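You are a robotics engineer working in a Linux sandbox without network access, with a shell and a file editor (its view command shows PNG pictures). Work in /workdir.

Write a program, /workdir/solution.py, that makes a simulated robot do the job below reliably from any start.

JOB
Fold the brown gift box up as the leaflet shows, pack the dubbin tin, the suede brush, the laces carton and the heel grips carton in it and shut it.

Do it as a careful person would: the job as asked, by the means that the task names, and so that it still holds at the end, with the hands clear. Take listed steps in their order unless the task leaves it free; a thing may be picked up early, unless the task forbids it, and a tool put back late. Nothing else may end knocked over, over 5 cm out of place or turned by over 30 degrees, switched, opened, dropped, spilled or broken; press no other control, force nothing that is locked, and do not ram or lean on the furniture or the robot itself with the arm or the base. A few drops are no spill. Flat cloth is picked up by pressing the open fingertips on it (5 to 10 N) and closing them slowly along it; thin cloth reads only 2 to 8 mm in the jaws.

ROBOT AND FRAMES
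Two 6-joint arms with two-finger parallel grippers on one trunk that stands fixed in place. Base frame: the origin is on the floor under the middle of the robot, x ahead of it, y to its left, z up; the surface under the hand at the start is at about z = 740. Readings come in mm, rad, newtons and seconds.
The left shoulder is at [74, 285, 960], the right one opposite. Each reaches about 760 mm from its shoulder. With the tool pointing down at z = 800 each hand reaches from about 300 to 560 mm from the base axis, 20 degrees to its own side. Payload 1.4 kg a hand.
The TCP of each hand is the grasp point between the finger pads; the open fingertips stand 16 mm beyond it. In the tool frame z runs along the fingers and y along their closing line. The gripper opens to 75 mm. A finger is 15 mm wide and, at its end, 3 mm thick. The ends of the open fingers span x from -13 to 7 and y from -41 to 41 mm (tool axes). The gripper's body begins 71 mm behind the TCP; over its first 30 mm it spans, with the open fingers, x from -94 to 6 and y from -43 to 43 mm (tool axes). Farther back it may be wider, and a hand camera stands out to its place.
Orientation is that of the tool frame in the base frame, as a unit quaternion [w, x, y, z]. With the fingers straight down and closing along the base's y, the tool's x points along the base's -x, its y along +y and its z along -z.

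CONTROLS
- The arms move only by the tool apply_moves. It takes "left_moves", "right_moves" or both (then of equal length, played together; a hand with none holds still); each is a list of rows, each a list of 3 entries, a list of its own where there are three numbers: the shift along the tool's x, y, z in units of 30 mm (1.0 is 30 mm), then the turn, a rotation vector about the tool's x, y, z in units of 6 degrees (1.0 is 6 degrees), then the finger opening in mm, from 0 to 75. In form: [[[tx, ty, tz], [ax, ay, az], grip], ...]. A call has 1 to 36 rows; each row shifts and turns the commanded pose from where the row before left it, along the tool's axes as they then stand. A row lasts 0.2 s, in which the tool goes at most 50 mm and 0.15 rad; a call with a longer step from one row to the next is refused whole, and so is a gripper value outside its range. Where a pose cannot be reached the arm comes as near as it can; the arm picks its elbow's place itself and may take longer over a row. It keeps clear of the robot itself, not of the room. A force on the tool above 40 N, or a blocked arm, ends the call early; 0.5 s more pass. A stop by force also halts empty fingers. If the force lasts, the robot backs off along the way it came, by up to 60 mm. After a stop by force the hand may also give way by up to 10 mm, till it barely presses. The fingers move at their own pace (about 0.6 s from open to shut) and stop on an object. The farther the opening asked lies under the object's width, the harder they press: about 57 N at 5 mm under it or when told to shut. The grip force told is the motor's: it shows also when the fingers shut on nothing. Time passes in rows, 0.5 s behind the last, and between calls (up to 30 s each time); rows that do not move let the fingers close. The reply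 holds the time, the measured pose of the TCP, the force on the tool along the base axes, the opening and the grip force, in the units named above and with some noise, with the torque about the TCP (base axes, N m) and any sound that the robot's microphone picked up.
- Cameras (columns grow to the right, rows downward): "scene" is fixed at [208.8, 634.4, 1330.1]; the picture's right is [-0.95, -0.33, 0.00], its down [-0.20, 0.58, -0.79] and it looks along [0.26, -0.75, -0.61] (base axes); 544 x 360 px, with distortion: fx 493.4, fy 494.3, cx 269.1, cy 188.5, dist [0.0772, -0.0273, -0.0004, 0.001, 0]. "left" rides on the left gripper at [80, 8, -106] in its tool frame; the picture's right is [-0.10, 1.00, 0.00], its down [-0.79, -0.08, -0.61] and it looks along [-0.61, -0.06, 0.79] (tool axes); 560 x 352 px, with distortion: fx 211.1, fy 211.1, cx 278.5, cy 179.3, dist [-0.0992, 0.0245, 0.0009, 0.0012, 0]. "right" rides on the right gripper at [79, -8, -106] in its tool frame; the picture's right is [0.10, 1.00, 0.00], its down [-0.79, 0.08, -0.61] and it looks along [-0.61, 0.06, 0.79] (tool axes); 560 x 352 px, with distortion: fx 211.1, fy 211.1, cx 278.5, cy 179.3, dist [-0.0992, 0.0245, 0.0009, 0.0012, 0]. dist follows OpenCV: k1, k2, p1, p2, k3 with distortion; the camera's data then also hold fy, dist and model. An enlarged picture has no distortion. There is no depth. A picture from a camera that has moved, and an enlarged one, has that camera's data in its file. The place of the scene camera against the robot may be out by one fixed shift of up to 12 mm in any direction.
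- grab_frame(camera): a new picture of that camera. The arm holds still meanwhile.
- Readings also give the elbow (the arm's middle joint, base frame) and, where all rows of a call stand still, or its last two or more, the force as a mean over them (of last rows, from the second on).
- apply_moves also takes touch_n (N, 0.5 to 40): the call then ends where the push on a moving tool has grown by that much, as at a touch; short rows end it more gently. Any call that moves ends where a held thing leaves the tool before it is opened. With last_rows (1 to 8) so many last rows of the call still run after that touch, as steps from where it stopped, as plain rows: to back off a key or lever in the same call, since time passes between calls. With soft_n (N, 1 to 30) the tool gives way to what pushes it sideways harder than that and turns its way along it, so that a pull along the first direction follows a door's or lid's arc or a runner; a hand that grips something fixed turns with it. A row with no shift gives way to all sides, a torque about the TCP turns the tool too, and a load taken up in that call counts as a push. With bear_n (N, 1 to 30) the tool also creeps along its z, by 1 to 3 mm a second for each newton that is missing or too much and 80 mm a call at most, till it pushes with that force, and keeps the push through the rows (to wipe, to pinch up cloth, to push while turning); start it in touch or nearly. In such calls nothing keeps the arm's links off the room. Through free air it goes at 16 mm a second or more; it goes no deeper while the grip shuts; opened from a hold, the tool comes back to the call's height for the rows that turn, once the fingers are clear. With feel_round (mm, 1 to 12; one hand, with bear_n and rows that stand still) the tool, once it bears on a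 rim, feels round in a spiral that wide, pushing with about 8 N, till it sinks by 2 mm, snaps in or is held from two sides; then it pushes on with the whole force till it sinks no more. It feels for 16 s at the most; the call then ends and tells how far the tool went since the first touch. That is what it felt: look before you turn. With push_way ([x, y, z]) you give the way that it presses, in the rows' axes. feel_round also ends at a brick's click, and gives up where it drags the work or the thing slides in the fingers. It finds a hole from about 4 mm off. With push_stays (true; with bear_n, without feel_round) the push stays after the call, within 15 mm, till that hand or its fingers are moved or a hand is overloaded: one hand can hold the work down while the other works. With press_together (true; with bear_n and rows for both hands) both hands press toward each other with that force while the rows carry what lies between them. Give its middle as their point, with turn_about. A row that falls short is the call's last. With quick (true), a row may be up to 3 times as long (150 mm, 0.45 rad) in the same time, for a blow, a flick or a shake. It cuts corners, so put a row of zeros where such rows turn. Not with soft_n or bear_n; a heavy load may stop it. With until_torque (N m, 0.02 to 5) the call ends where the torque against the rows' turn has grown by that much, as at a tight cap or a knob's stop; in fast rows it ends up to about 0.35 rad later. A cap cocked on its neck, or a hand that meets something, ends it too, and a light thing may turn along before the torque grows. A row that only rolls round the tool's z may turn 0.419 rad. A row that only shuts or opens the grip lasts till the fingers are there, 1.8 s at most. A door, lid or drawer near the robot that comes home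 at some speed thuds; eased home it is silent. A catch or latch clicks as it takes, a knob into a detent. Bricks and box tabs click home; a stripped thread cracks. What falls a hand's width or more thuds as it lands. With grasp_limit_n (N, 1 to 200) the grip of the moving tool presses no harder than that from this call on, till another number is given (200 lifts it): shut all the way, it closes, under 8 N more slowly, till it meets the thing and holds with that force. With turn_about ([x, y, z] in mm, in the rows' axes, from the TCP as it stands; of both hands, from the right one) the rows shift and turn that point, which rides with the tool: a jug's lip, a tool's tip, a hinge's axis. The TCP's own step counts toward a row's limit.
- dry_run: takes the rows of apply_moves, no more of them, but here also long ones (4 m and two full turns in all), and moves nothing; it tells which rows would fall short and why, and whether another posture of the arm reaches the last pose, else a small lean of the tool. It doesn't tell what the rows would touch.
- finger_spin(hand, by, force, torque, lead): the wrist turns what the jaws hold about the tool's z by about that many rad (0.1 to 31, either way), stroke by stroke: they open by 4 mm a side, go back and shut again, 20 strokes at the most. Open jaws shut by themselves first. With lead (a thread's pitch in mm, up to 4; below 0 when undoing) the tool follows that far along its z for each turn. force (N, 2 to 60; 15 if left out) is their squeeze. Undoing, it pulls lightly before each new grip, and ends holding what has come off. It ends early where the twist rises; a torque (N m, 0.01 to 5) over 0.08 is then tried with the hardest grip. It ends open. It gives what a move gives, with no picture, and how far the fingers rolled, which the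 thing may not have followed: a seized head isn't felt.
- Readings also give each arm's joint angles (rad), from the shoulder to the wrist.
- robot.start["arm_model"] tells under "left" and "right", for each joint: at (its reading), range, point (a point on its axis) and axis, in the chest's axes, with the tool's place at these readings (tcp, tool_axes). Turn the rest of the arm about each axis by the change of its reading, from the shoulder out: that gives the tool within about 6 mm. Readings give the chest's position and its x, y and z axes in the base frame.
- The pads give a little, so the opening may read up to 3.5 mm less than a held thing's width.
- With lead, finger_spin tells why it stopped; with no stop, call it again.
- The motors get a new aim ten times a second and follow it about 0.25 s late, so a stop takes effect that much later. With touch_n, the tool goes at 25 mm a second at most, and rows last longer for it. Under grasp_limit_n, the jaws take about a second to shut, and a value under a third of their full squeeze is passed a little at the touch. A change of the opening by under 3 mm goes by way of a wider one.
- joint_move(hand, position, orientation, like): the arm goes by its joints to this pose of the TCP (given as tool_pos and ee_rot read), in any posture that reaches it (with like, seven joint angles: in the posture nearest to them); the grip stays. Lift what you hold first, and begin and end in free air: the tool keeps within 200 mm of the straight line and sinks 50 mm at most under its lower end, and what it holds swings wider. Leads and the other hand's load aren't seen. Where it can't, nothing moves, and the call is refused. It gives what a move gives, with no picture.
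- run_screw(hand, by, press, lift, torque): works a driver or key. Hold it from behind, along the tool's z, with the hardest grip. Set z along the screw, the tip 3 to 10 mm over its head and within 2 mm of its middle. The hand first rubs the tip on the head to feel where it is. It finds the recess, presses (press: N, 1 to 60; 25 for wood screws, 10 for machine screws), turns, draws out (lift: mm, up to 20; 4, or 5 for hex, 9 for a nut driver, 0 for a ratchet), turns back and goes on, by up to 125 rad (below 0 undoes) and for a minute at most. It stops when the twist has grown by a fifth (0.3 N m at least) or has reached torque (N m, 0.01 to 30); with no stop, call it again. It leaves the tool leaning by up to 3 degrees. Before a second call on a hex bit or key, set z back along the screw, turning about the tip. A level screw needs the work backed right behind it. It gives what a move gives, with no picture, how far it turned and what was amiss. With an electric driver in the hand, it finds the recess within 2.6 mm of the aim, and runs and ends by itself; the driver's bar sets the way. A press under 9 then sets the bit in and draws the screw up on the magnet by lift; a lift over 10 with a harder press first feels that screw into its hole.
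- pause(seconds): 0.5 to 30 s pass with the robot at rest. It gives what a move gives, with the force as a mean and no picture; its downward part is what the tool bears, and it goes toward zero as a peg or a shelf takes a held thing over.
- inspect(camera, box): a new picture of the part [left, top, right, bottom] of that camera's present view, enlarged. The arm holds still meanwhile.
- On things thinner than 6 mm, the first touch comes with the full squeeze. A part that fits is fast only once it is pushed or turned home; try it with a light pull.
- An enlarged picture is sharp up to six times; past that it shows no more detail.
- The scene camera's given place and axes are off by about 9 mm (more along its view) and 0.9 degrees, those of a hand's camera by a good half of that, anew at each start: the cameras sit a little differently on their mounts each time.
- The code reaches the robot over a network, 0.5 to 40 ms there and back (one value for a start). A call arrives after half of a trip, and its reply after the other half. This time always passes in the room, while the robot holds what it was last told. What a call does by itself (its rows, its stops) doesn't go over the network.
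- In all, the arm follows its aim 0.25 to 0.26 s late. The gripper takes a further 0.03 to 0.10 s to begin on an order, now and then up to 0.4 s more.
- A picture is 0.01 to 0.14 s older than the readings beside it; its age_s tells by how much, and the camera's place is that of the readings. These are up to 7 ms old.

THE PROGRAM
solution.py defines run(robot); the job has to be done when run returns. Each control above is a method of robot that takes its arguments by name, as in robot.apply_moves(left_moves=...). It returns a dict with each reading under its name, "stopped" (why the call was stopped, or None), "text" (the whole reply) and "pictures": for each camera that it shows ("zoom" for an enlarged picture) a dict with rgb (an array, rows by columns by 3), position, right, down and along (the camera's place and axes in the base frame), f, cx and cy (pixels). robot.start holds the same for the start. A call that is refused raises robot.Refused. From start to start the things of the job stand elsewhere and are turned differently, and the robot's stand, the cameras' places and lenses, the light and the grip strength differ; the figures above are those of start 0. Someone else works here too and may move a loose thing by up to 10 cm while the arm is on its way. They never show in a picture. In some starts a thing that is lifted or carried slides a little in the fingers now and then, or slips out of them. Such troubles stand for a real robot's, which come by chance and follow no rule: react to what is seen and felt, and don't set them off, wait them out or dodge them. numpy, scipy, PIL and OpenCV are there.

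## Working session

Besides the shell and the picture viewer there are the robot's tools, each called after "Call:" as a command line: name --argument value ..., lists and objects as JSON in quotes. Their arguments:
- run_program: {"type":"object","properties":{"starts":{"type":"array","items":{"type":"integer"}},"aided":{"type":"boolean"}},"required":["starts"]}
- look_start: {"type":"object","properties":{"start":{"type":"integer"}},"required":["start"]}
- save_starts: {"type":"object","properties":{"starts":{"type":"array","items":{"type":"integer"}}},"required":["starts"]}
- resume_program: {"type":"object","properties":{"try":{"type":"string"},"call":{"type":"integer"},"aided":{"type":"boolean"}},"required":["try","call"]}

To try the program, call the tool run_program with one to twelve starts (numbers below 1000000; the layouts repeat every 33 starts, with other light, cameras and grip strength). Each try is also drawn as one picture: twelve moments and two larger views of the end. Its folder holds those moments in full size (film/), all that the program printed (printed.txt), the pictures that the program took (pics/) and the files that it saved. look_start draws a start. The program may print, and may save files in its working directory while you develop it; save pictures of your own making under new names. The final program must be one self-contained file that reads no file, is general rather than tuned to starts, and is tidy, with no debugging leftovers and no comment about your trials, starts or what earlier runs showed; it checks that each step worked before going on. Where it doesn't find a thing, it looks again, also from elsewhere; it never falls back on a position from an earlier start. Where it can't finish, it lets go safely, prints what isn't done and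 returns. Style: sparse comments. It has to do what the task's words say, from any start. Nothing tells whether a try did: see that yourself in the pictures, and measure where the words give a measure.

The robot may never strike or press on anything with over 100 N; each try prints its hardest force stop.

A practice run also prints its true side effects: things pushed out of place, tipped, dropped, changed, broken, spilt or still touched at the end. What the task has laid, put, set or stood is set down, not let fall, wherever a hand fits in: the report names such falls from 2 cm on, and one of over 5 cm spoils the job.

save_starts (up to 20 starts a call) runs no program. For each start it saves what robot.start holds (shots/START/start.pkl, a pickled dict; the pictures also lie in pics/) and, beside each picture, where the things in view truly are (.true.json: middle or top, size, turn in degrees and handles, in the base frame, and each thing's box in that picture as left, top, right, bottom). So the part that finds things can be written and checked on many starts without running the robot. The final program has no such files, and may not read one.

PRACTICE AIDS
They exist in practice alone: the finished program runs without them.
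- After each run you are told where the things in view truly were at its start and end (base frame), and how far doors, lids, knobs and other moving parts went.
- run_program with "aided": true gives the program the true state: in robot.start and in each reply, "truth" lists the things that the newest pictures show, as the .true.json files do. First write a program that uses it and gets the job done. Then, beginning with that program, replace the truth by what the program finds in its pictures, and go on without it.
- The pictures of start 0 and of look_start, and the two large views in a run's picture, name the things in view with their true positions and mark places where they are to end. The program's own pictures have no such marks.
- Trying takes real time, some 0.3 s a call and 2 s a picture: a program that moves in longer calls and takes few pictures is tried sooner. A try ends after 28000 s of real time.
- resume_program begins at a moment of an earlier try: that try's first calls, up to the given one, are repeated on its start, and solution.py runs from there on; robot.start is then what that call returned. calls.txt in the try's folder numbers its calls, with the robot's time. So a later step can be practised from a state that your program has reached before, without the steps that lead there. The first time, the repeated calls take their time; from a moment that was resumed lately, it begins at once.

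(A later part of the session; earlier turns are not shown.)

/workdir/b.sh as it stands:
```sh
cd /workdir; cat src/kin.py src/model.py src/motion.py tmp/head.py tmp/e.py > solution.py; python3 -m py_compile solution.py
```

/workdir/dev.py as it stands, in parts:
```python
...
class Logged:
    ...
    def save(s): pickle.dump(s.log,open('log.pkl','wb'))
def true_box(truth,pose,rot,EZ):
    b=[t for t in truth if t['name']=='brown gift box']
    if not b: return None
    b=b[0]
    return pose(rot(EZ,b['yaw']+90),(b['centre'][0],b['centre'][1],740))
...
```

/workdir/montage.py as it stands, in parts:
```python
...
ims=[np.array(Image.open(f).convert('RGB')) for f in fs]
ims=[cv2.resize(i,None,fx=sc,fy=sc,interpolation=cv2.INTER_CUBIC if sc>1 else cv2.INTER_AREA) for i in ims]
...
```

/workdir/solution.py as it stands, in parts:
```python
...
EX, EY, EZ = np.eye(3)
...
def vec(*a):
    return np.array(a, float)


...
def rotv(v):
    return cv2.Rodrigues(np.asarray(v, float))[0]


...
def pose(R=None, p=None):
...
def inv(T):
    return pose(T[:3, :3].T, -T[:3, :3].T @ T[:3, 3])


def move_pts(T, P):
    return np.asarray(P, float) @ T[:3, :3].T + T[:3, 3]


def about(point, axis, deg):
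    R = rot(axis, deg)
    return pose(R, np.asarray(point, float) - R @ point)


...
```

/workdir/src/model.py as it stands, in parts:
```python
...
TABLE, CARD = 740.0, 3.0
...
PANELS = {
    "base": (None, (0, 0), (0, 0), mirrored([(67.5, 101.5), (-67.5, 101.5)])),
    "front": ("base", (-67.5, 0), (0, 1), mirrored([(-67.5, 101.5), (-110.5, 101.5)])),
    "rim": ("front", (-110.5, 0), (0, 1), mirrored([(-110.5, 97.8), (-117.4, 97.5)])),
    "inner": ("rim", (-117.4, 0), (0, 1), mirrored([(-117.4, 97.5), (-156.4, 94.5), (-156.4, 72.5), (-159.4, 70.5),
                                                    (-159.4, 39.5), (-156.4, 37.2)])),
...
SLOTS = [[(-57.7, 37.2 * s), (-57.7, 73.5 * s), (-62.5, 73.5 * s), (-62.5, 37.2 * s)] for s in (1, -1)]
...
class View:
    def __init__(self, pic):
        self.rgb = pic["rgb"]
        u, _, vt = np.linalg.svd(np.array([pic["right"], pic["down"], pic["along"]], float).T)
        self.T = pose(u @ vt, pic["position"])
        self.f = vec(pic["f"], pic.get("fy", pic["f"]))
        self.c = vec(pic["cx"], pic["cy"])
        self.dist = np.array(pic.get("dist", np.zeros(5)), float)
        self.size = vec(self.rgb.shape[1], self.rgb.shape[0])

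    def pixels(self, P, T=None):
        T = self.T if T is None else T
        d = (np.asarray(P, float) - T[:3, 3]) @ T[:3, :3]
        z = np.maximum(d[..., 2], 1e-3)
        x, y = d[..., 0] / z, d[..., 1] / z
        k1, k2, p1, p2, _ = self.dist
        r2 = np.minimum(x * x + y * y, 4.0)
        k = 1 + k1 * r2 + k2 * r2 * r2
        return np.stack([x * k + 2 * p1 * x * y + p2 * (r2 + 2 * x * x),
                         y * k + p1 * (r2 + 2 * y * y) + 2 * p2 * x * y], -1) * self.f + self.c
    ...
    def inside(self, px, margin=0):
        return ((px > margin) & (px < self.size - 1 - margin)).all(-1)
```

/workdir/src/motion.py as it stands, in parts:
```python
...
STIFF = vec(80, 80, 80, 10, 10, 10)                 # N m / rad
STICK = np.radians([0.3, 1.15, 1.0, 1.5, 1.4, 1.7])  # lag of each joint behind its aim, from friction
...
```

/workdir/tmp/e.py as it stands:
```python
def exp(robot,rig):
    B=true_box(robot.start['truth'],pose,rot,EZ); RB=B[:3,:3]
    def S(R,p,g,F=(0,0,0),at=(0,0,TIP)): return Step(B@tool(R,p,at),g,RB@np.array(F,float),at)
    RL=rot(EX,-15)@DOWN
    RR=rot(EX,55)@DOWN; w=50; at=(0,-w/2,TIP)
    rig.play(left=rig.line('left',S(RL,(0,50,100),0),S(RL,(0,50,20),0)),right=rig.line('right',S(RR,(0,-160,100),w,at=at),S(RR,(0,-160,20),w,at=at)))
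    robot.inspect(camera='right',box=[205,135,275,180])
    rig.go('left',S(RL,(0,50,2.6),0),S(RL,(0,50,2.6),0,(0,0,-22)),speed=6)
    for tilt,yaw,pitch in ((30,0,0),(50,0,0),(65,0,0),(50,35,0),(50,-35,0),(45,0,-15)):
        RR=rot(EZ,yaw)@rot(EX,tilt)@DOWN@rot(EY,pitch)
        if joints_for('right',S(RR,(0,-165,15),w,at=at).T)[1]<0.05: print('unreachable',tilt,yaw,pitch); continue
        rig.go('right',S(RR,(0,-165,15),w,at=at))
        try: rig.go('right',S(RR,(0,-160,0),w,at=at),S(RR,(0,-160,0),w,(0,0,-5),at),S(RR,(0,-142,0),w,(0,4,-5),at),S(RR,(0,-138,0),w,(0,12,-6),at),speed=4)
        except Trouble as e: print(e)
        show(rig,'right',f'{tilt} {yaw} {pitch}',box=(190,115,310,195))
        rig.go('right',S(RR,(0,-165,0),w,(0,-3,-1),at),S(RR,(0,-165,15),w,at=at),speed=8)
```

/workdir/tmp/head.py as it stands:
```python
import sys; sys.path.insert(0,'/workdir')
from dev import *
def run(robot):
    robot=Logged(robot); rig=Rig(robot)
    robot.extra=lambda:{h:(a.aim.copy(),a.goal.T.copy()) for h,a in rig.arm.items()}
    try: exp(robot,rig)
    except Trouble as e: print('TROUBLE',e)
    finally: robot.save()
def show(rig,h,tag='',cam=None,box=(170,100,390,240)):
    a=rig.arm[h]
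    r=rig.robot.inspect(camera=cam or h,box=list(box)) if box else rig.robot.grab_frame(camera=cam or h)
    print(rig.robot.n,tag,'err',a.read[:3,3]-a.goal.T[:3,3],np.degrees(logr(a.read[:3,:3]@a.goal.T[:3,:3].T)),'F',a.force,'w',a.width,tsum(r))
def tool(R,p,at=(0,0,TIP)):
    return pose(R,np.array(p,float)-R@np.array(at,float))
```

View /workdir/tmp/m.png

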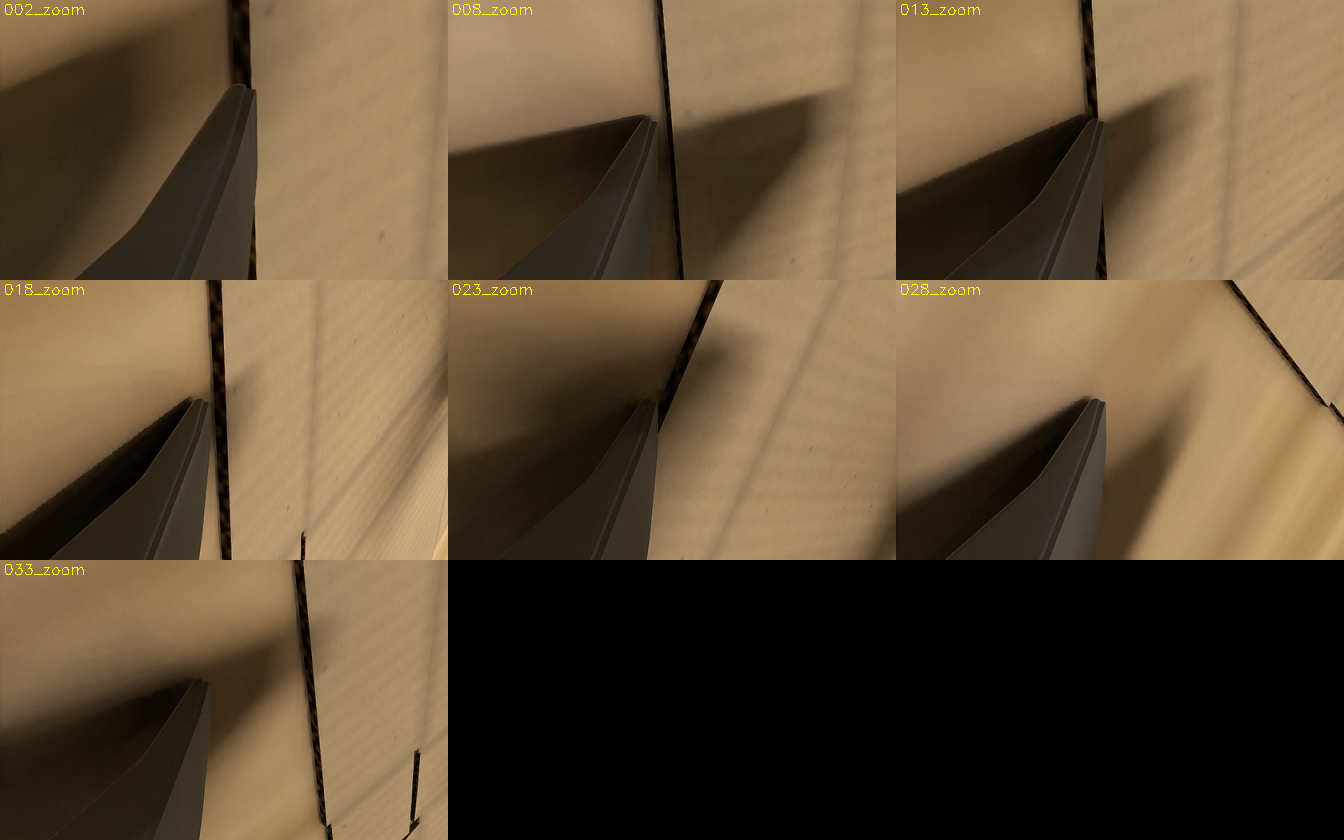

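```bash
cd /workdir
cat > src/fit.py <<'EOF'


# ---------------------------------------------------------------- fitting the card to pictures

def in_polygon(pts, poly):
    x, y = pts[..., 0, None], pts[..., 1, None]
    a, b = poly, np.roll(poly, -1, 0)
    cross = (a[:, 1] > y) != (b[:, 1] > y)
    at = a[:, 0] + (y - a[:, 1]) * (b[:, 0] - a[:, 0]) / np.where(a[:, 1] == b[:, 1], 1, b[:, 1] - a[:, 1])
    return (cross & (x < at)).sum(-1) % 2 == 1


NAMES = list(PANELS)
OUTLINES = [np.array(PANELS[n][3], float) for n in NAMES]


def card_marks(step=9.0):
    """Points along the cuts and creases: place, outward direction, panel, and the crease's panel or -1."""
    marks = []
    for k, outline in [*enumerate(OUTLINES), *((0, np.array(s)) for s in SLOTS)]:
        hole = len(outline) == 4 and k == 0 and abs(outline[0, 0]) < 60
        for a, b in zip(outline, np.roll(outline, -1, 0)):
            length = np.linalg.norm(b - a)
            if length < 7:
                continue
            out = vec(b[1] - a[1], a[0] - b[0]) / length
            if in_polygon((a + b) / 2 + 0.3 * out, outline) != hole:
                out = -out
            n = max(1, round((length - 3) / step))
            for t in (np.arange(n) + 0.5) / n:
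                p = a + (b - a) * (1.5 + t * (length - 3)) / length
                beyond = [j for j, o in enumerate(OUTLINES) if j != k and in_polygon(p + 0.5 * out, o)]
                if not beyond:
                    marks.append((*p, *out, k, -1))
                elif PANELS[NAMES[beyond[0]]][0] == NAMES[k]:
                    marks.append((*p, *out, k, beyond[0]))
    return np.array(marks)


MARKS = card_marks()


def all_panel_poses(angles):
    out = {}
    for name, (parent, point, axis, _) in PANELS.items():
        out[name] = np.eye(4) if parent is None else out[parent] @ about(
            (*point, CARD / 2), (*axis, 0), angles.get(name, 0.0))
    return np.array([out[n] for n in NAMES])


def finger_mask(view, tool, width):
    """Where the hand's own fingers and body stand in its picture."""
    mask = np.zeros(view.rgb.shape[:2], np.uint8)
    parts = [[(x, y, z) for x in (8, -95) for y in (-50, 50) for z in (-68, -80)]]
    for s in (1, -1):
        parts.append([(x, s * (width / 2 + y), z) for z, xs, ys in (
            (18, (-8, 7), (-2, 5)), (-25, (-45, 8), (-2, 14)), (-72, (-95, 8), (-2, 28))) for x in xs for y in ys])
    for part in parts:
        px = view.pixels(move_pts(tool, part))
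        cv2.fillConvexPoly(mask, cv2.convexHull(np.clip(px, -5e3, 5e3).astype(np.int32)), 1)
    return cv2.dilate(mask, np.ones((5, 5), np.uint8))


class Sight:
    """The marks of the card as one picture should show them, and how well it shows them at each sideways shift."""

    SUB = 2

    def __init__(self, view, camera, angles, reach, panels=None):
        frames = all_panel_poses(angles)
        eye = camera[:3, 3]
        m = MARKS if panels is None else MARKS[np.isin(MARKS[:, 4], [NAMES.index(n) for n in panels])]
        k, child = m[:, 4].astype(int), m[:, 5].astype(int)
        local_eye = np.einsum("nji,nj->ni", frames[:, :3, :3], eye - frames[:, :3, 3])
        to_eye = local_eye[k] - np.c_[m[:, :2], np.full(len(m), CARD / 2)]
        facing = (to_eye[:, :2] * m[:, 2:4]).sum(1) / np.linalg.norm(to_eye, axis=1)
        crease = child >= 0
        face = (facing > 0.12) & ~crease
        height = np.where(face, CARD / 2, np.where(to_eye[:, 2] > 0, CARD, 0))
        local = np.c_[m[:, :2], height, np.ones(len(m))]
        P = np.einsum("nij,nj->ni", frames[k], local)[:, :3]
        bent = np.array([abs(angles.get(n, 0.0)) for n in NAMES])[child]
        keep = ~crease | ((bent < 30) & (to_eye[:, 2] > 0.15 * np.linalg.norm(to_eye, axis=1)))
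        for j, F in enumerate(frames):
            q, e = (P - F[:3, 3]) @ F[:3, :3], local_eye[j]
            with np.errstate(divide="ignore", invalid="ignore"):
                t = (CARD / 2 - q[:, 2]) / (e[2] - q[:, 2])
            hit = (t > 0) & (t < 1) & (k != j) & (abs(q[:, 2] - CARD / 2) > 2)
            if hit.any():
                keep[hit] &= ~in_polygon((q[hit] + t[hit, None] * (e - q[hit]))[:, :2], OUTLINES[j])

        def shifted(d):
            return view.pixels(P + np.einsum("nij,nj->ni", frames[k][:, :3, :3], d), camera) - px

        px = view.pixels(P, camera)
        along = shifted(np.c_[-m[:, 3], m[:, 2], 0 * k] * 0.1) * 10
        scale = np.linalg.norm(along, axis=1) + 1e-9
        normal = along[:, ::-1] * (1, -1) / scale[:, None]
        wide = abs((shifted(np.where(crease[:, None], np.c_[m[:, 2:4], 0 * k] * 4.5, EZ * CARD)) * normal).sum(1))
        keep &= view.inside(px, 4) & ((P - eye) @ camera[:3, 2] > 25) & (scale > 0.12)
        keep &= (~crease | (wide > 1.0))
        if view.mask is not None:
            at = np.clip(px, 0, view.size - 1).astype(int)
            keep &= view.mask[at[:, 1], at[:, 0]] == 0
        self.view, self.reach = view, reach
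        self.k, self.local, self.px, self.normal = k[keep], local[keep], px[keep], normal[keep]
        self.crease, self.face = crease[keep], face[keep]
        self.score = self.scores(along[keep], wide[keep]) if keep.any() else np.zeros((0, 2 * reach * self.SUB + 1))

    def scores(self, along, wide):
        view, sub, pad = self.view, self.SUB, 14
        s = np.arange(-(self.reach + pad) * sub, (self.reach + pad) * sub + 1) / sub
        length = np.clip(4 * np.linalg.norm(along, axis=1), 3, 9)
        t = np.linspace(-1, 1, 7)[None, :, None] * (along * (length / np.linalg.norm(along, axis=1))[:, None])[:, None]
        grid = (self.px[:, None, None] + t[:, :, None] + s[:, None] * self.normal[:, None, None]).astype(np.float32)
        grid = grid.reshape(-1, len(s), 2)
        strip = cv2.remap(view.tones(), grid, None, cv2.INTER_LINEAR, borderValue=(0, 0, 0, 1))
        strip = strip.reshape(len(self.px), 7, len(s), 4).mean(1)
        total = np.cumsum(strip, 1)
        rows, mid = np.arange(len(strip))[:, None], np.arange(pad * sub, len(s) - pad * sub)[None]

        def mean(lo, hi):
            lo, hi = (np.round(np.broadcast_to(x, len(strip)) * sub).astype(int)[:, None] for x in (lo, hi))
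            return (total[rows, mid + hi] - total[rows, mid + lo - 1]) / (hi - lo + 1)[..., None]

        half = np.clip(wide / 2, 0.5, 7)
        core = np.maximum(half - 0.5, 0.5) * np.where(self.crease, 0.7, 1)
        near, far = half + 0.8, half + np.where(self.crease, 1.8 + 0.7 * half, 2.3)
        middle, left, right = mean(-core, core), mean(-far, -near), mean(near, far)
        dl, dr = left[..., 0] - middle[..., 0], right[..., 0] - middle[..., 0]
        dark = np.maximum(0.75 * np.minimum(dl, dr) + 0.25 * np.minimum(np.maximum(dl, dr), 3 * np.minimum(dl, dr)), 0)
        a, b = mean(-2, -0.5), mean(0.5, 2)
        slope = (mean(3, 5) - mean(0.5, 2.5) + mean(-2.5, -0.5) - mean(-5, -3)) / 2
        jump = np.linalg.norm((b - a - slope)[..., :3] * (1, 1.5, 1.5), axis=-1)
        level = np.where(self.crease, 0.03, np.where(self.face, np.clip(0.04 * wide, 0.04, 0.2), 0.05))[:, None]
        r = np.where((self.crease | self.face)[:, None], dark, jump) / level
        score = r * r / (1 + r * r) * (0.8 + 0.2 * r / np.maximum(ndimage.maximum_filter1d(r, 13, 1), 1e-6)) ** 3
        return (score * (np.maximum(left[..., 3], right[..., 3]) < 0.05)).astype(np.float32)

    def shifts(self, camera, angles):
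        P = np.einsum("nij,nj->ni", all_panel_poses(angles)[self.k], self.local)[:, :3]
        return ((self.view.pixels(P, camera) - self.px) * self.normal).sum(1)


def climb(score, J, prior_at, x, widths):
    """Moves x (in units of its prior spread) so that the shifts J x sit on peaks of the score rows."""
    s = (np.arange(score.shape[1]) - score.shape[1] // 2) / Sight.SUB
    for width in widths:
        for _ in range(3):
            w = score * np.exp(-0.5 * ((s - (J @ x)[:, None]) / width) ** 2)
            mass = w.sum(1) + 1e-9
            target = w @ s / mass
            weight = np.minimum(mass / (Sight.SUB * min(width, 1.5) * 1.5), 1) ** 2 / (0.5 + width) ** 2
            H = (J.T * weight) @ J + np.eye(len(x))
            x = np.linalg.solve(H, (J.T * weight) @ target + prior_at)
    return x, H


def score_at(score, shifts):
    at = np.clip(np.round(shifts * Sight.SUB).astype(int) + score.shape[1] // 2, 0, score.shape[1] - 1)
    return score[np.arange(len(score)), at]


class Fit:
    """Finds the parameters for which scene(x) = (camera poses in the box frame, folds) matches the pictures."""

    def __init__(self, views, scene, spread, panels=None, tries=6000):
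        spread = np.array(spread, float)
        rng = np.random.default_rng(0)
        x = np.zeros(len(spread))
        for stage, reach in enumerate((None, 8, 5)):
            cameras, angles = scene(x * spread)
            if reach is None:
                probe = [Sight(v, c, angles, 1, panels) for v, c in zip(views, cameras)]
                swing = np.linalg.norm(self.slopes(probe, scene, x, spread), axis=1)
                reach = int(np.clip(2.8 * np.percentile(swing, 80), 6, 45)) if len(swing) else 6
            sights = [Sight(v, c, angles, reach, panels) for v, c in zip(views, cameras)]
            score = np.concatenate([s.score for s in sights])
            J = self.slopes(sights, scene, x, spread)
            if len(score) < 4:
                self.x, self.H, self.count, self.quality, self.sights = x * spread, np.eye(len(x)), 0, 0.0, []
                self.sigma = spread
                return
            score -= 0.7 * score.mean(1, keepdims=True)
            peaks = np.maximum(score, 0)
            if stage == 0:
                step = self.search(score, peaks, J, rng, tries, reach)
            else:
                step, H = climb(peaks, J, -x, np.zeros(len(x)), (2.5, 1.5, 1) if stage == 1 else (1.2, 0.8))
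            x = x + step
        self.x, self.H, self.sights = x * spread, H, sights
        self.sigma = np.sqrt(np.diag(np.linalg.inv(H))) * spread
        self.hits = score_at(ndimage.maximum_filter1d(peaks, 3, 1), J @ step)
        self.k = np.concatenate([s.k for s in sights])
        self.count, self.quality = len(self.hits), float(self.hits.mean())

    @staticmethod
    def slopes(sights, scene, x, spread):
        columns = []
        for d in np.eye(len(x)) * 0.02:
            cameras, angles = scene((x + d) * spread)
            columns.append(np.concatenate([s.shifts(c, angles) for s, c in zip(sights, cameras)]) / 0.02)
        return np.array(columns).T

    @staticmethod
    def search(score, peaks, J, rng, tries, reach):
        n = J.shape[1]
        X, value = rng.normal(size=(tries, n)) * 1.1, None
        for blur, noise in ((reach / 9, 0.35), (reach / 14, 0.18), (reach / 22, 0.08), (reach / 30, 0)):
            soft = ndimage.gaussian_filter1d(score, max(blur, 0.7) * Sight.SUB, axis=1) * max(blur / 1.2, 1)
            value = score_at(soft, X @ J.T).sum(1) - 0.25 * (X * X).sum(1)
            X = X[np.argsort(-value)[:60]]
            if noise:
                X = np.concatenate([X, np.repeat(X, tries // 120, 0) + noise * rng.normal(size=(tries // 120 * 60, n))])
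        ends = [climb(peaks, J, np.zeros(n), x, (3, 2, 1.2))[0] for x in X[:48:6]]
        return max(ends, key=lambda x: score_at(score, J @ x).sum() - 0.25 * x @ x)
EOF
python3 - <<'EOF'
s=open('/workdir/src/model.py').read()
s=s.replace('''        self.size = vec(self.rgb.shape[1], self.rgb.shape[0])
''','''        self.size = vec(self.rgb.shape[1], self.rgb.shape[0])
        self.mask = self._tones = None

    def tones(self):
        """Log brightness, two log colour ratios, and the mask."""
        if self._tones is None:
            r, g, b = np.log(self.rgb.astype(np.float32) + 6).transpose(2, 0, 1)
            mask = np.zeros_like(r) if self.mask is None else self.mask.astype(np.float32)
            self._tones = np.dstack([0.4 * r + 0.45 * g + 0.15 * b, r - g, g - b, mask])
        return self._tones
''')
open('/workdir/src/model.py','w').write(s)
EOF
cat > lib.py <<'EOF'
import sys,pickle,time,glob,os,json; sys.path.insert(0,'/workdir')
for _f in open('/workdir/order.txt').read().split(): exec(compile(open(f'/workdir/src/{_f}.py').read(),_f,'exec'))
from dev import *
from PIL import Image
def rdpose(r,h):
    w,x,y,z=r[h+'_ee_rot']; return pose(Rotation.from_quat([x,y,z,w]).as_matrix(),r[h+'_tool_pos'])
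def draw(v,cam,angles,im=None,col=(0,255,255),sc=1):
    im=cv2.resize(v.rgb,None,fx=sc,fy=sc,interpolation=cv2.INTER_CUBIC) if im is None else im
    s=Sight(v,cam,angles,1)
    for p,f,c in zip(s.px,s.face,s.crease):
        cv2.circle(im,tuple((((p+.5)*sc-.5)*16).astype(int).tolist()),int(16*1.0),(255,0,0) if f else (0,0,255) if c else col,-1,cv2.LINE_AA,4)
    return im
def sheet(ims,ncol,fn='/workdir/tmp/m.png'):
    h=max(i.shape[0] for i in ims); w=max(i.shape[1] for i in ims); nr=(len(ims)+ncol-1)//ncol
    M=np.zeros((nr*h,ncol*w,3),np.uint8)
    for k,i in enumerate(ims): M[k//ncol*h:k//ncol*h+i.shape[0],k%ncol*w:k%ncol*w+i.shape[1]]=i
    Image.fromarray(M).save(fn)
def hand_views(L):
    last=None
    for i,(n,kw,r,C) in enumerate(L):
        if 'left_tool_pos' in r: last=r
        if n in('grab_frame','inspect') and kw['camera']!='scene':
            h=kw['camera']; v=View(list(r['pictures'].values())[0]); T=rdpose(last,h)
            v.mask=finger_mask(v,T,last[h+'_gripper_width'])
            yield i,h,v,T,last,r,C
EOF
echo "kin model motion fit" > order.txt
cat > tmp/f1.py <<'EOF'
from lib import *
out=[]
for run in sys.argv[1:]:
  L=pickle.load(open(run+'/log.pkl','rb'))
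  B=true_box(L[0][2]['truth'],pose,rot,EZ); ims=[]
  for i,h,v,T,last,r,C in hand_views(L):
    t0=time.time()
    def scene(x): return [inv(B)@pose(None,T[:3,3]+x[3:])@pose(rotv(np.radians(x[:3])))@pose(None,-T[:3,3])@v.T],{}
    f=Fit([v],scene,[3,3,3,5,5,4])
    print(i,h,f.x,f.sigma,f.count,round(f.quality,2),round(time.time()-t0,2))
    ims.append(draw(v,scene(f.x)[0][0],{}))
    out.append((run,h,np.array(last[h+'_joint angles'])[[0,1,3,4,5,6]],T,v.T,B@scene(f.x)[0][0],f.quality,f.sigma,C[h],f.H))
sheet(ims[0:6]+ims[16:22],3)
pickle.dump(out,open('tmp/cal.pkl','wb'))
EOF
PYTHONPATH=. python3 tmp/f1.py runs/006_start5 runs/006_start4
```

```text
Traceback (most recent call last):
  File "/workdir/tmp/f1.py", line 1, in <module>
    from lib import *
  File "/workdir/lib.py", line 2, in <module>
    for _f in open('/workdir/order.txt').read().split(): exec(compile(open(f'/workdir/src/{_f}.py').read(),_f,'exec'))
                                                         ~~~~^^^^^^^^^^^^^^^^^^^^^^^^^^^^^^^^^^^^^^^^^^^^^^^^^^^^^^^^^
  File "kin", line 3, in <module>
    from dev import *
    ^^^^^^^^^^
ModuleNotFoundError: No module named 'cv2'
```

View /workdir/tmp/m.png

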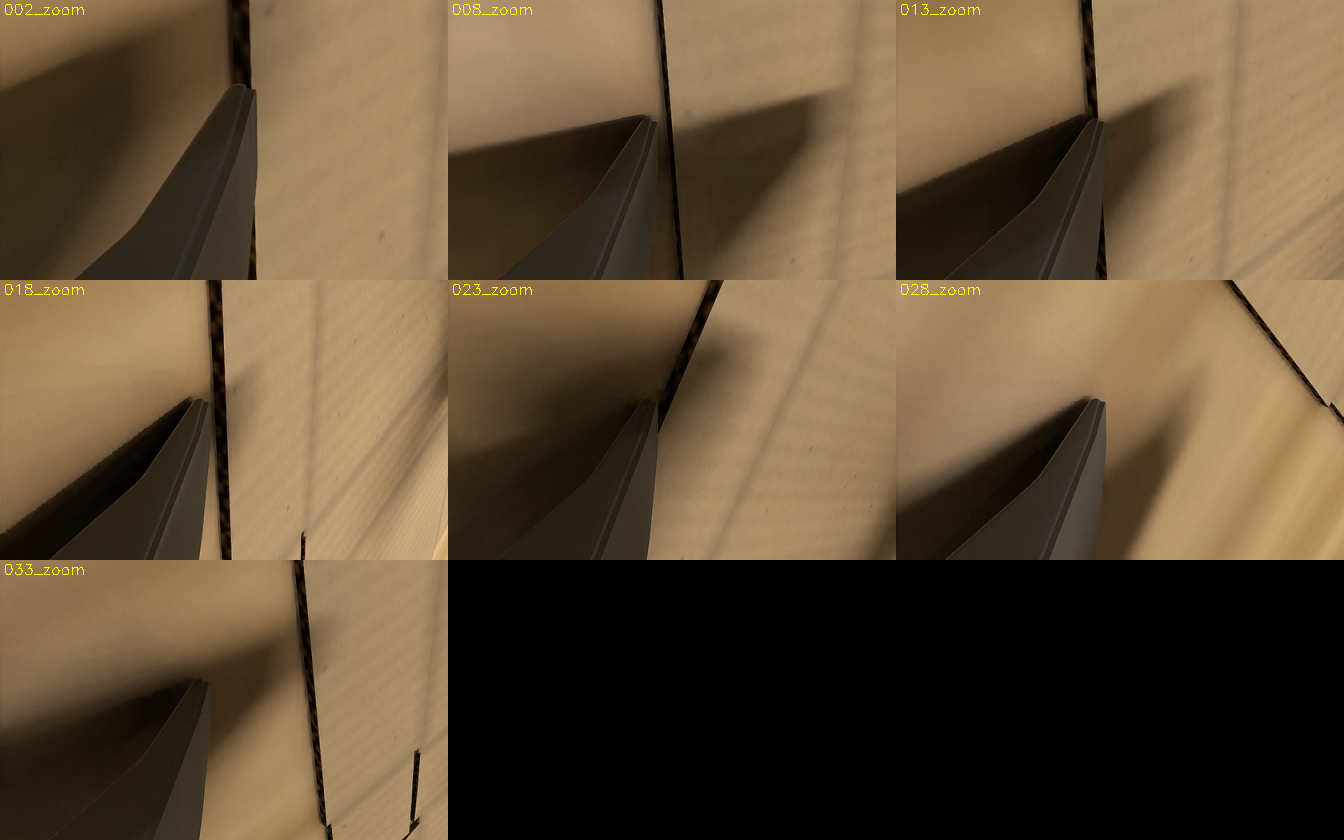

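```bash
cd /workdir; cat > py <<'EOF'
#!/bin/sh
cd /workdir; PYTHONPATH=$PYTHONPATH:/workdir exec python3 "$@"
EOF
chmod +x py; ./py tmp/f1.py runs/006_start5 runs/006_start4
```

```text
5 left [  6.8   1.7   0.9  10.8  15.6 -10.7] [0.4 0.3 0.1 0.7 1.5 0.9] 294 0.47 0.15
6 left [ 7.6  2.6  2.1  3.7  6.2 -0.4] [0.3 0.3 0.2 0.8 1.8 1.8] 206 0.34 0.08
8 left [ 4.3  1.2  1.7  7.7  8.2 -4.6] [0.4 0.3 0.2 0.9 1.7 1. ] 213 0.52 0.08
9 left [ 4.1  1.9  2.7  7.8  4.4 -2.4] [0.4 0.3 0.3 0.9 2.  1.4] 126 0.46 0.06
11 left [ 9.1 -0.4  2.7  9.6  4.8 -8. ] [0.6 0.4 0.2 1.  1.9 1.4] 293 0.4 0.1
13 left [ 5.   0.6 -0.4 10.4 14.9 -6.5] [0.4 0.2 0.2 0.6 1.4 0.6] 245 0.48 0.09
15 left [ 6.6  5.6  1.  -3.5 11.  -1.8] [0.4 0.4 0.2 1.  1.  1.9] 193 0.3 0.07
17 left [ 5.3  2.6  4.4  2.7  9.9 -3.4] [0.4 0.3 0.5 2.2 1.4 1.9] 196 0.39 0.07
19 left [ 4.6 -2.5 -1.2 -2.9  6.  -2.9] [0.7 0.3 0.2 0.8 2.  1. ] 230 0.22 0.09
21 left [4.8 0.5 1.  9.2 7.9 4.7] [0.5 0.3 0.3 0.4 1.6 0.9] 254 0.28 0.08
23 left [  7.5   0.7   1.5   4.8  11.2 -10.9] [0.3 0.2 0.2 0.7 0.5 0.8] 229 0.47 0.09
25 left [6.  0.3 0.6 8.9 5.7 3.4] [0.5 0.2 0.2 0.5 1.5 0.8] 246 0.32 0.09
27 left [8.4 3.  4.1 2.7 5.3 1. ] [0.4 0.3 0.2 0.5 1.4 0.7] 276 0.25 0.09
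29 left [  4.8   0.4   1.9   9.8   1.8 -11.4] [0.5 0.2 0.2 0.8 1.7 0.7] 209 0.52 0.07
31 left [ 6.4  1.1 -1.1  5.  11.8 -8.2] [0.4 0.1 0.1 0.4 0.8 0.8] 275 0.44 0.09
33 left [ 4.8  0.9  2.4  7.5  9.6 -7.4] [0.3 0.3 0.1 0.8 0.3 0.8] 224 0.47 0.09
37 right [-2.1  1.2  2.6 -4.9 -9.6 -5.1] [0.4 0.3 0.2 0.6 0.9 0.6] 160 0.42 0.06
38 right [-3.1  2.7  2.1 -4.6 -8.5 -1.5] [0.6 0.6 0.5 0.9 1.4 2.6] 81 0.44 0.04
40 right [-1.3  2.1  0.9  0.7 -1.9 -7.1] [0.2 0.2 0.2 0.6 0.6 0.4] 304 0.53 0.1
41 right [-1.6  1.9  1.2  2.2 -0.8 -6.8] [0.3 0.1 0.2 0.7 1.6 0.6] 164 0.53 0.06
43 right [-0.3  0.9  3.3 -3.1 -5.2 -1.7] [0.3 0.1 0.1 0.4 0.8 0.4] 282 0.51 0.1
45 right [-1.7  3.2  0.3 -1.4 -7.9  0.5] [0.3 0.3 0.1 0.5 1.  1. ] 239 0.42 0.08
47 right [-1.5  0.4  1.9 -0.8 -5.4 -2.3] [0.3 0.3 0.1 0.5 0.4 0.8] 216 0.48 0.07
49 right [-0.6  2.8  2.   2.9 -8.9 -3.4] [0.4 0.3 0.1 0.8 1.6 0.7] 254 0.49 0.08
51 right [-1.6  2.8  3.6 -5.8 -7.4 -0.7] [0.2 0.2 0.1 0.4 0.5 0.3] 238 0.46 0.09
53 right [-1.1  3.1  1.4 -1.3 -6.7 -7.3] [0.3 0.2 0.2 0.8 1.3 0.6] 222 0.53 0.08
55 right [-0.1  0.4  1.3  4.  -2.4 -3.4] [0.2 0.2 0.1 0.6 0.4 0.6] 229 0.45 0.07
57 right [-0.4  2.   3.  -2.  -5.6 -3.8] [0.2 0.2 0.1 0.4 0.5 0.3] 266 0.46 0.08
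59 right [ -1.4   2.3   1.2   1.1 -11.9  -2.5] [0.2 0.2 0.1 0.3 0.4 0.4] 195 0.41 0.07
61 right [-1.3  0.4  3.8 -5.2 -8.9 -3.5] [0.3 0.3 0.1 0.4 0.5 0.5] 252 0.41 0.08
63 right [-0.9  2.7  0.5 -4.3 -7.6 -1.1] [0.3 0.2 0.3 0.4 0.7 0.3] 141 0.44 0.05
65 right [-2.4  1.8  3.3 -7.6 -0.3 -9.3] [0.3 0.2 0.1 0.4 0.7 0.5] 194 0.49 0.06
5 left [-0.3 -4.  -2.1  6.4 -7.1 -7.5] [0.3 0.2 0.1 0.4 0.9 0.5] 288 0.44 0.1
6 left [-0.3 -3.5 -2.1  8.  -6.9 -6.7] [0.2 0.2 0.2 0.4 1.1 1. ] 169 0.46 0.06
8 left [ 1.8 -4.2 -0.9  3.3 -4.  -3.1] [0.4 0.2 0.1 0.6 1.4 0.7] 288 0.5 0.09
9 left [ 1.3 -4.3 -1.3  4.  -2.  -3.5] [0.3 0.2 0.1 0.5 1.2 0.8] 182 0.54 0.07
11 left [ 0.2 -3.9 -1.3  4.7 -4.6 -0.4] [0.4 0.3 0.2 0.9 1.7 0.9] 207 0.55 0.06
13 left [ 0.7 -4.5 -0.9  5.2 -7.1 -4.8] [0.3 0.2 0.2 0.6 1.1 0.9] 305 0.46 0.09
15 left [ 0.7 -4.1 -1.5  4.5 -2.4 -1.9] [0.3 0.2 0.1 0.6 1.2 0.5] 258 0.54 0.08
17 left [ -0.1  -4.9  -1.1   1.8  -3.1 -10.4] [0.5 0.3 0.1 0.9 1.4 0.6] 260 0.47 0.09
19 left [ 1.9 -3.9 -0.7  1.4 -1.5 -0.1] [0.3 0.3 0.1 0.5 0.7 0.8] 206 0.5 0.07
21 left [ 1.  -4.   0.   5.5 -1.7  2.6] [0.3 0.3 0.2 0.9 0.9 1. ] 203 0.51 0.07
23 left [ 0.2 -5.1 -1.5  4.9 -0.8 -7.2] [0.4 0.3 0.1 0.7 1.2 0.6] 203 0.51 0.08
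25 left [ 0.5 -3.2 -1.4  3.8 -5.3 -1.3] [0.2 0.1 0.1 0.3 0.6 0.4] 300 0.49 0.09
27 left [-0.8 -3.8 -1.7  6.4 -6.  -3.9] [0.3 0.2 0.2 0.4 1.  0.6] 279 0.45 0.08
29 left [ 1.5 -4.4 -0.7  5.4 -6.2 -6.3] [0.3 0.2 0.1 0.6 0.6 0.6] 225 0.49 0.07
31 left [-0.1 -3.3 -2.   6.6 -6.3 -1.8] [0.3 0.2 0.2 0.5 1.  0.5] 224 0.42 0.07
33 left [ 0.6 -4.2 -0.8  3.9 -8.  -1. ] [0.2 0.2 0.2 0.5 0.8 0.4] 264 0.52 0.08
37 right [-0.9  0.7 -2.9  3.6 -2.7  1.3] [0.3 0.2 0.1 0.8 0.9 0.6] 271 0.56 0.09
38 right [-1.9  0.5 -3.2  2.2  1.5  3.4] [0.5 0.3 0.3 1.2 2.7 1.6] 123 0.53 0.05
40 right [-0.4  0.5 -2.5  3.1 -5.7 -0. ] [0.3 0.2 0.1 0.3 0.6 0.3] 256 0.45 0.08
41 right [-0.5  0.4 -2.5  3.8 -6.3 -1.2] [0.3 0.2 0.2 0.5 0.9 0.6] 116 0.38 0.05
43 right [-0.6 -0.7 -3.2  6.2  0.1 -0.1] [0.3 0.2 0.1 0.4 0.7 0.3] 209 0.51 0.07
45 right [-1.4  1.4 -2.9  3.7 -3.8 -0.7] [0.5 0.2 0.2 0.6 1.4 0.5] 192 0.5 0.06
47 right [-1.  -0.5 -3.4  4.2  0.1 -0.5] [0.5 0.2 0.1 0.6 1.8 0.6] 292 0.51 0.09
49 right [ 0.2 -0.  -2.7  1.3 -1.5  2.2] [0.3 0.2 0.1 0.4 0.7 0.5] 189 0.56 0.07
51 right [-0.8  0.3 -3.2  3.9 -5.7 -0.4] [0.3 0.2 0.1 0.5 0.7 0.5] 195 0.45 0.06
53 right [ 0.5  1.2 -2.5  1.  -0.6  1.6] [0.2 0.2 0.1 0.5 0.5 0.5] 301 0.57 0.09
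55 right [-0.7 -0.9 -2.8  6.2 -3.8  1.1] [0.3 0.1 0.1 0.4 0.8 0.4] 279 0.53 0.09
57 right [ 0.3 -1.1 -3.4  4.   0.1 -0.3] [0.3 0.2 0.1 0.4 1.  0.7] 228 0.49 0.08
59 right [-1.4  0.1 -2.8  3.3  0.6  1.9] [0.3 0.2 0.1 0.4 0.5 0.8] 225 0.5 0.07
61 right [ 0.2 -1.2 -2.9  5.5 -3.   0.8] [0.2 0.1 0.1 0.3 0.5 0.3] 240 0.49 0.07
63 right [ 0.6 -1.3 -2.9  3.8 -0.2 -0.3] [0.3 0.2 0.2 0.7 1.3 0.6] 234 0.57 0.07
65 right [-0.6  0.6 -2.6  5.5 -0.9  1.7] [0.2 0.2 0.2 0.5 0.4 0.6] 196 0.49 0.06
```

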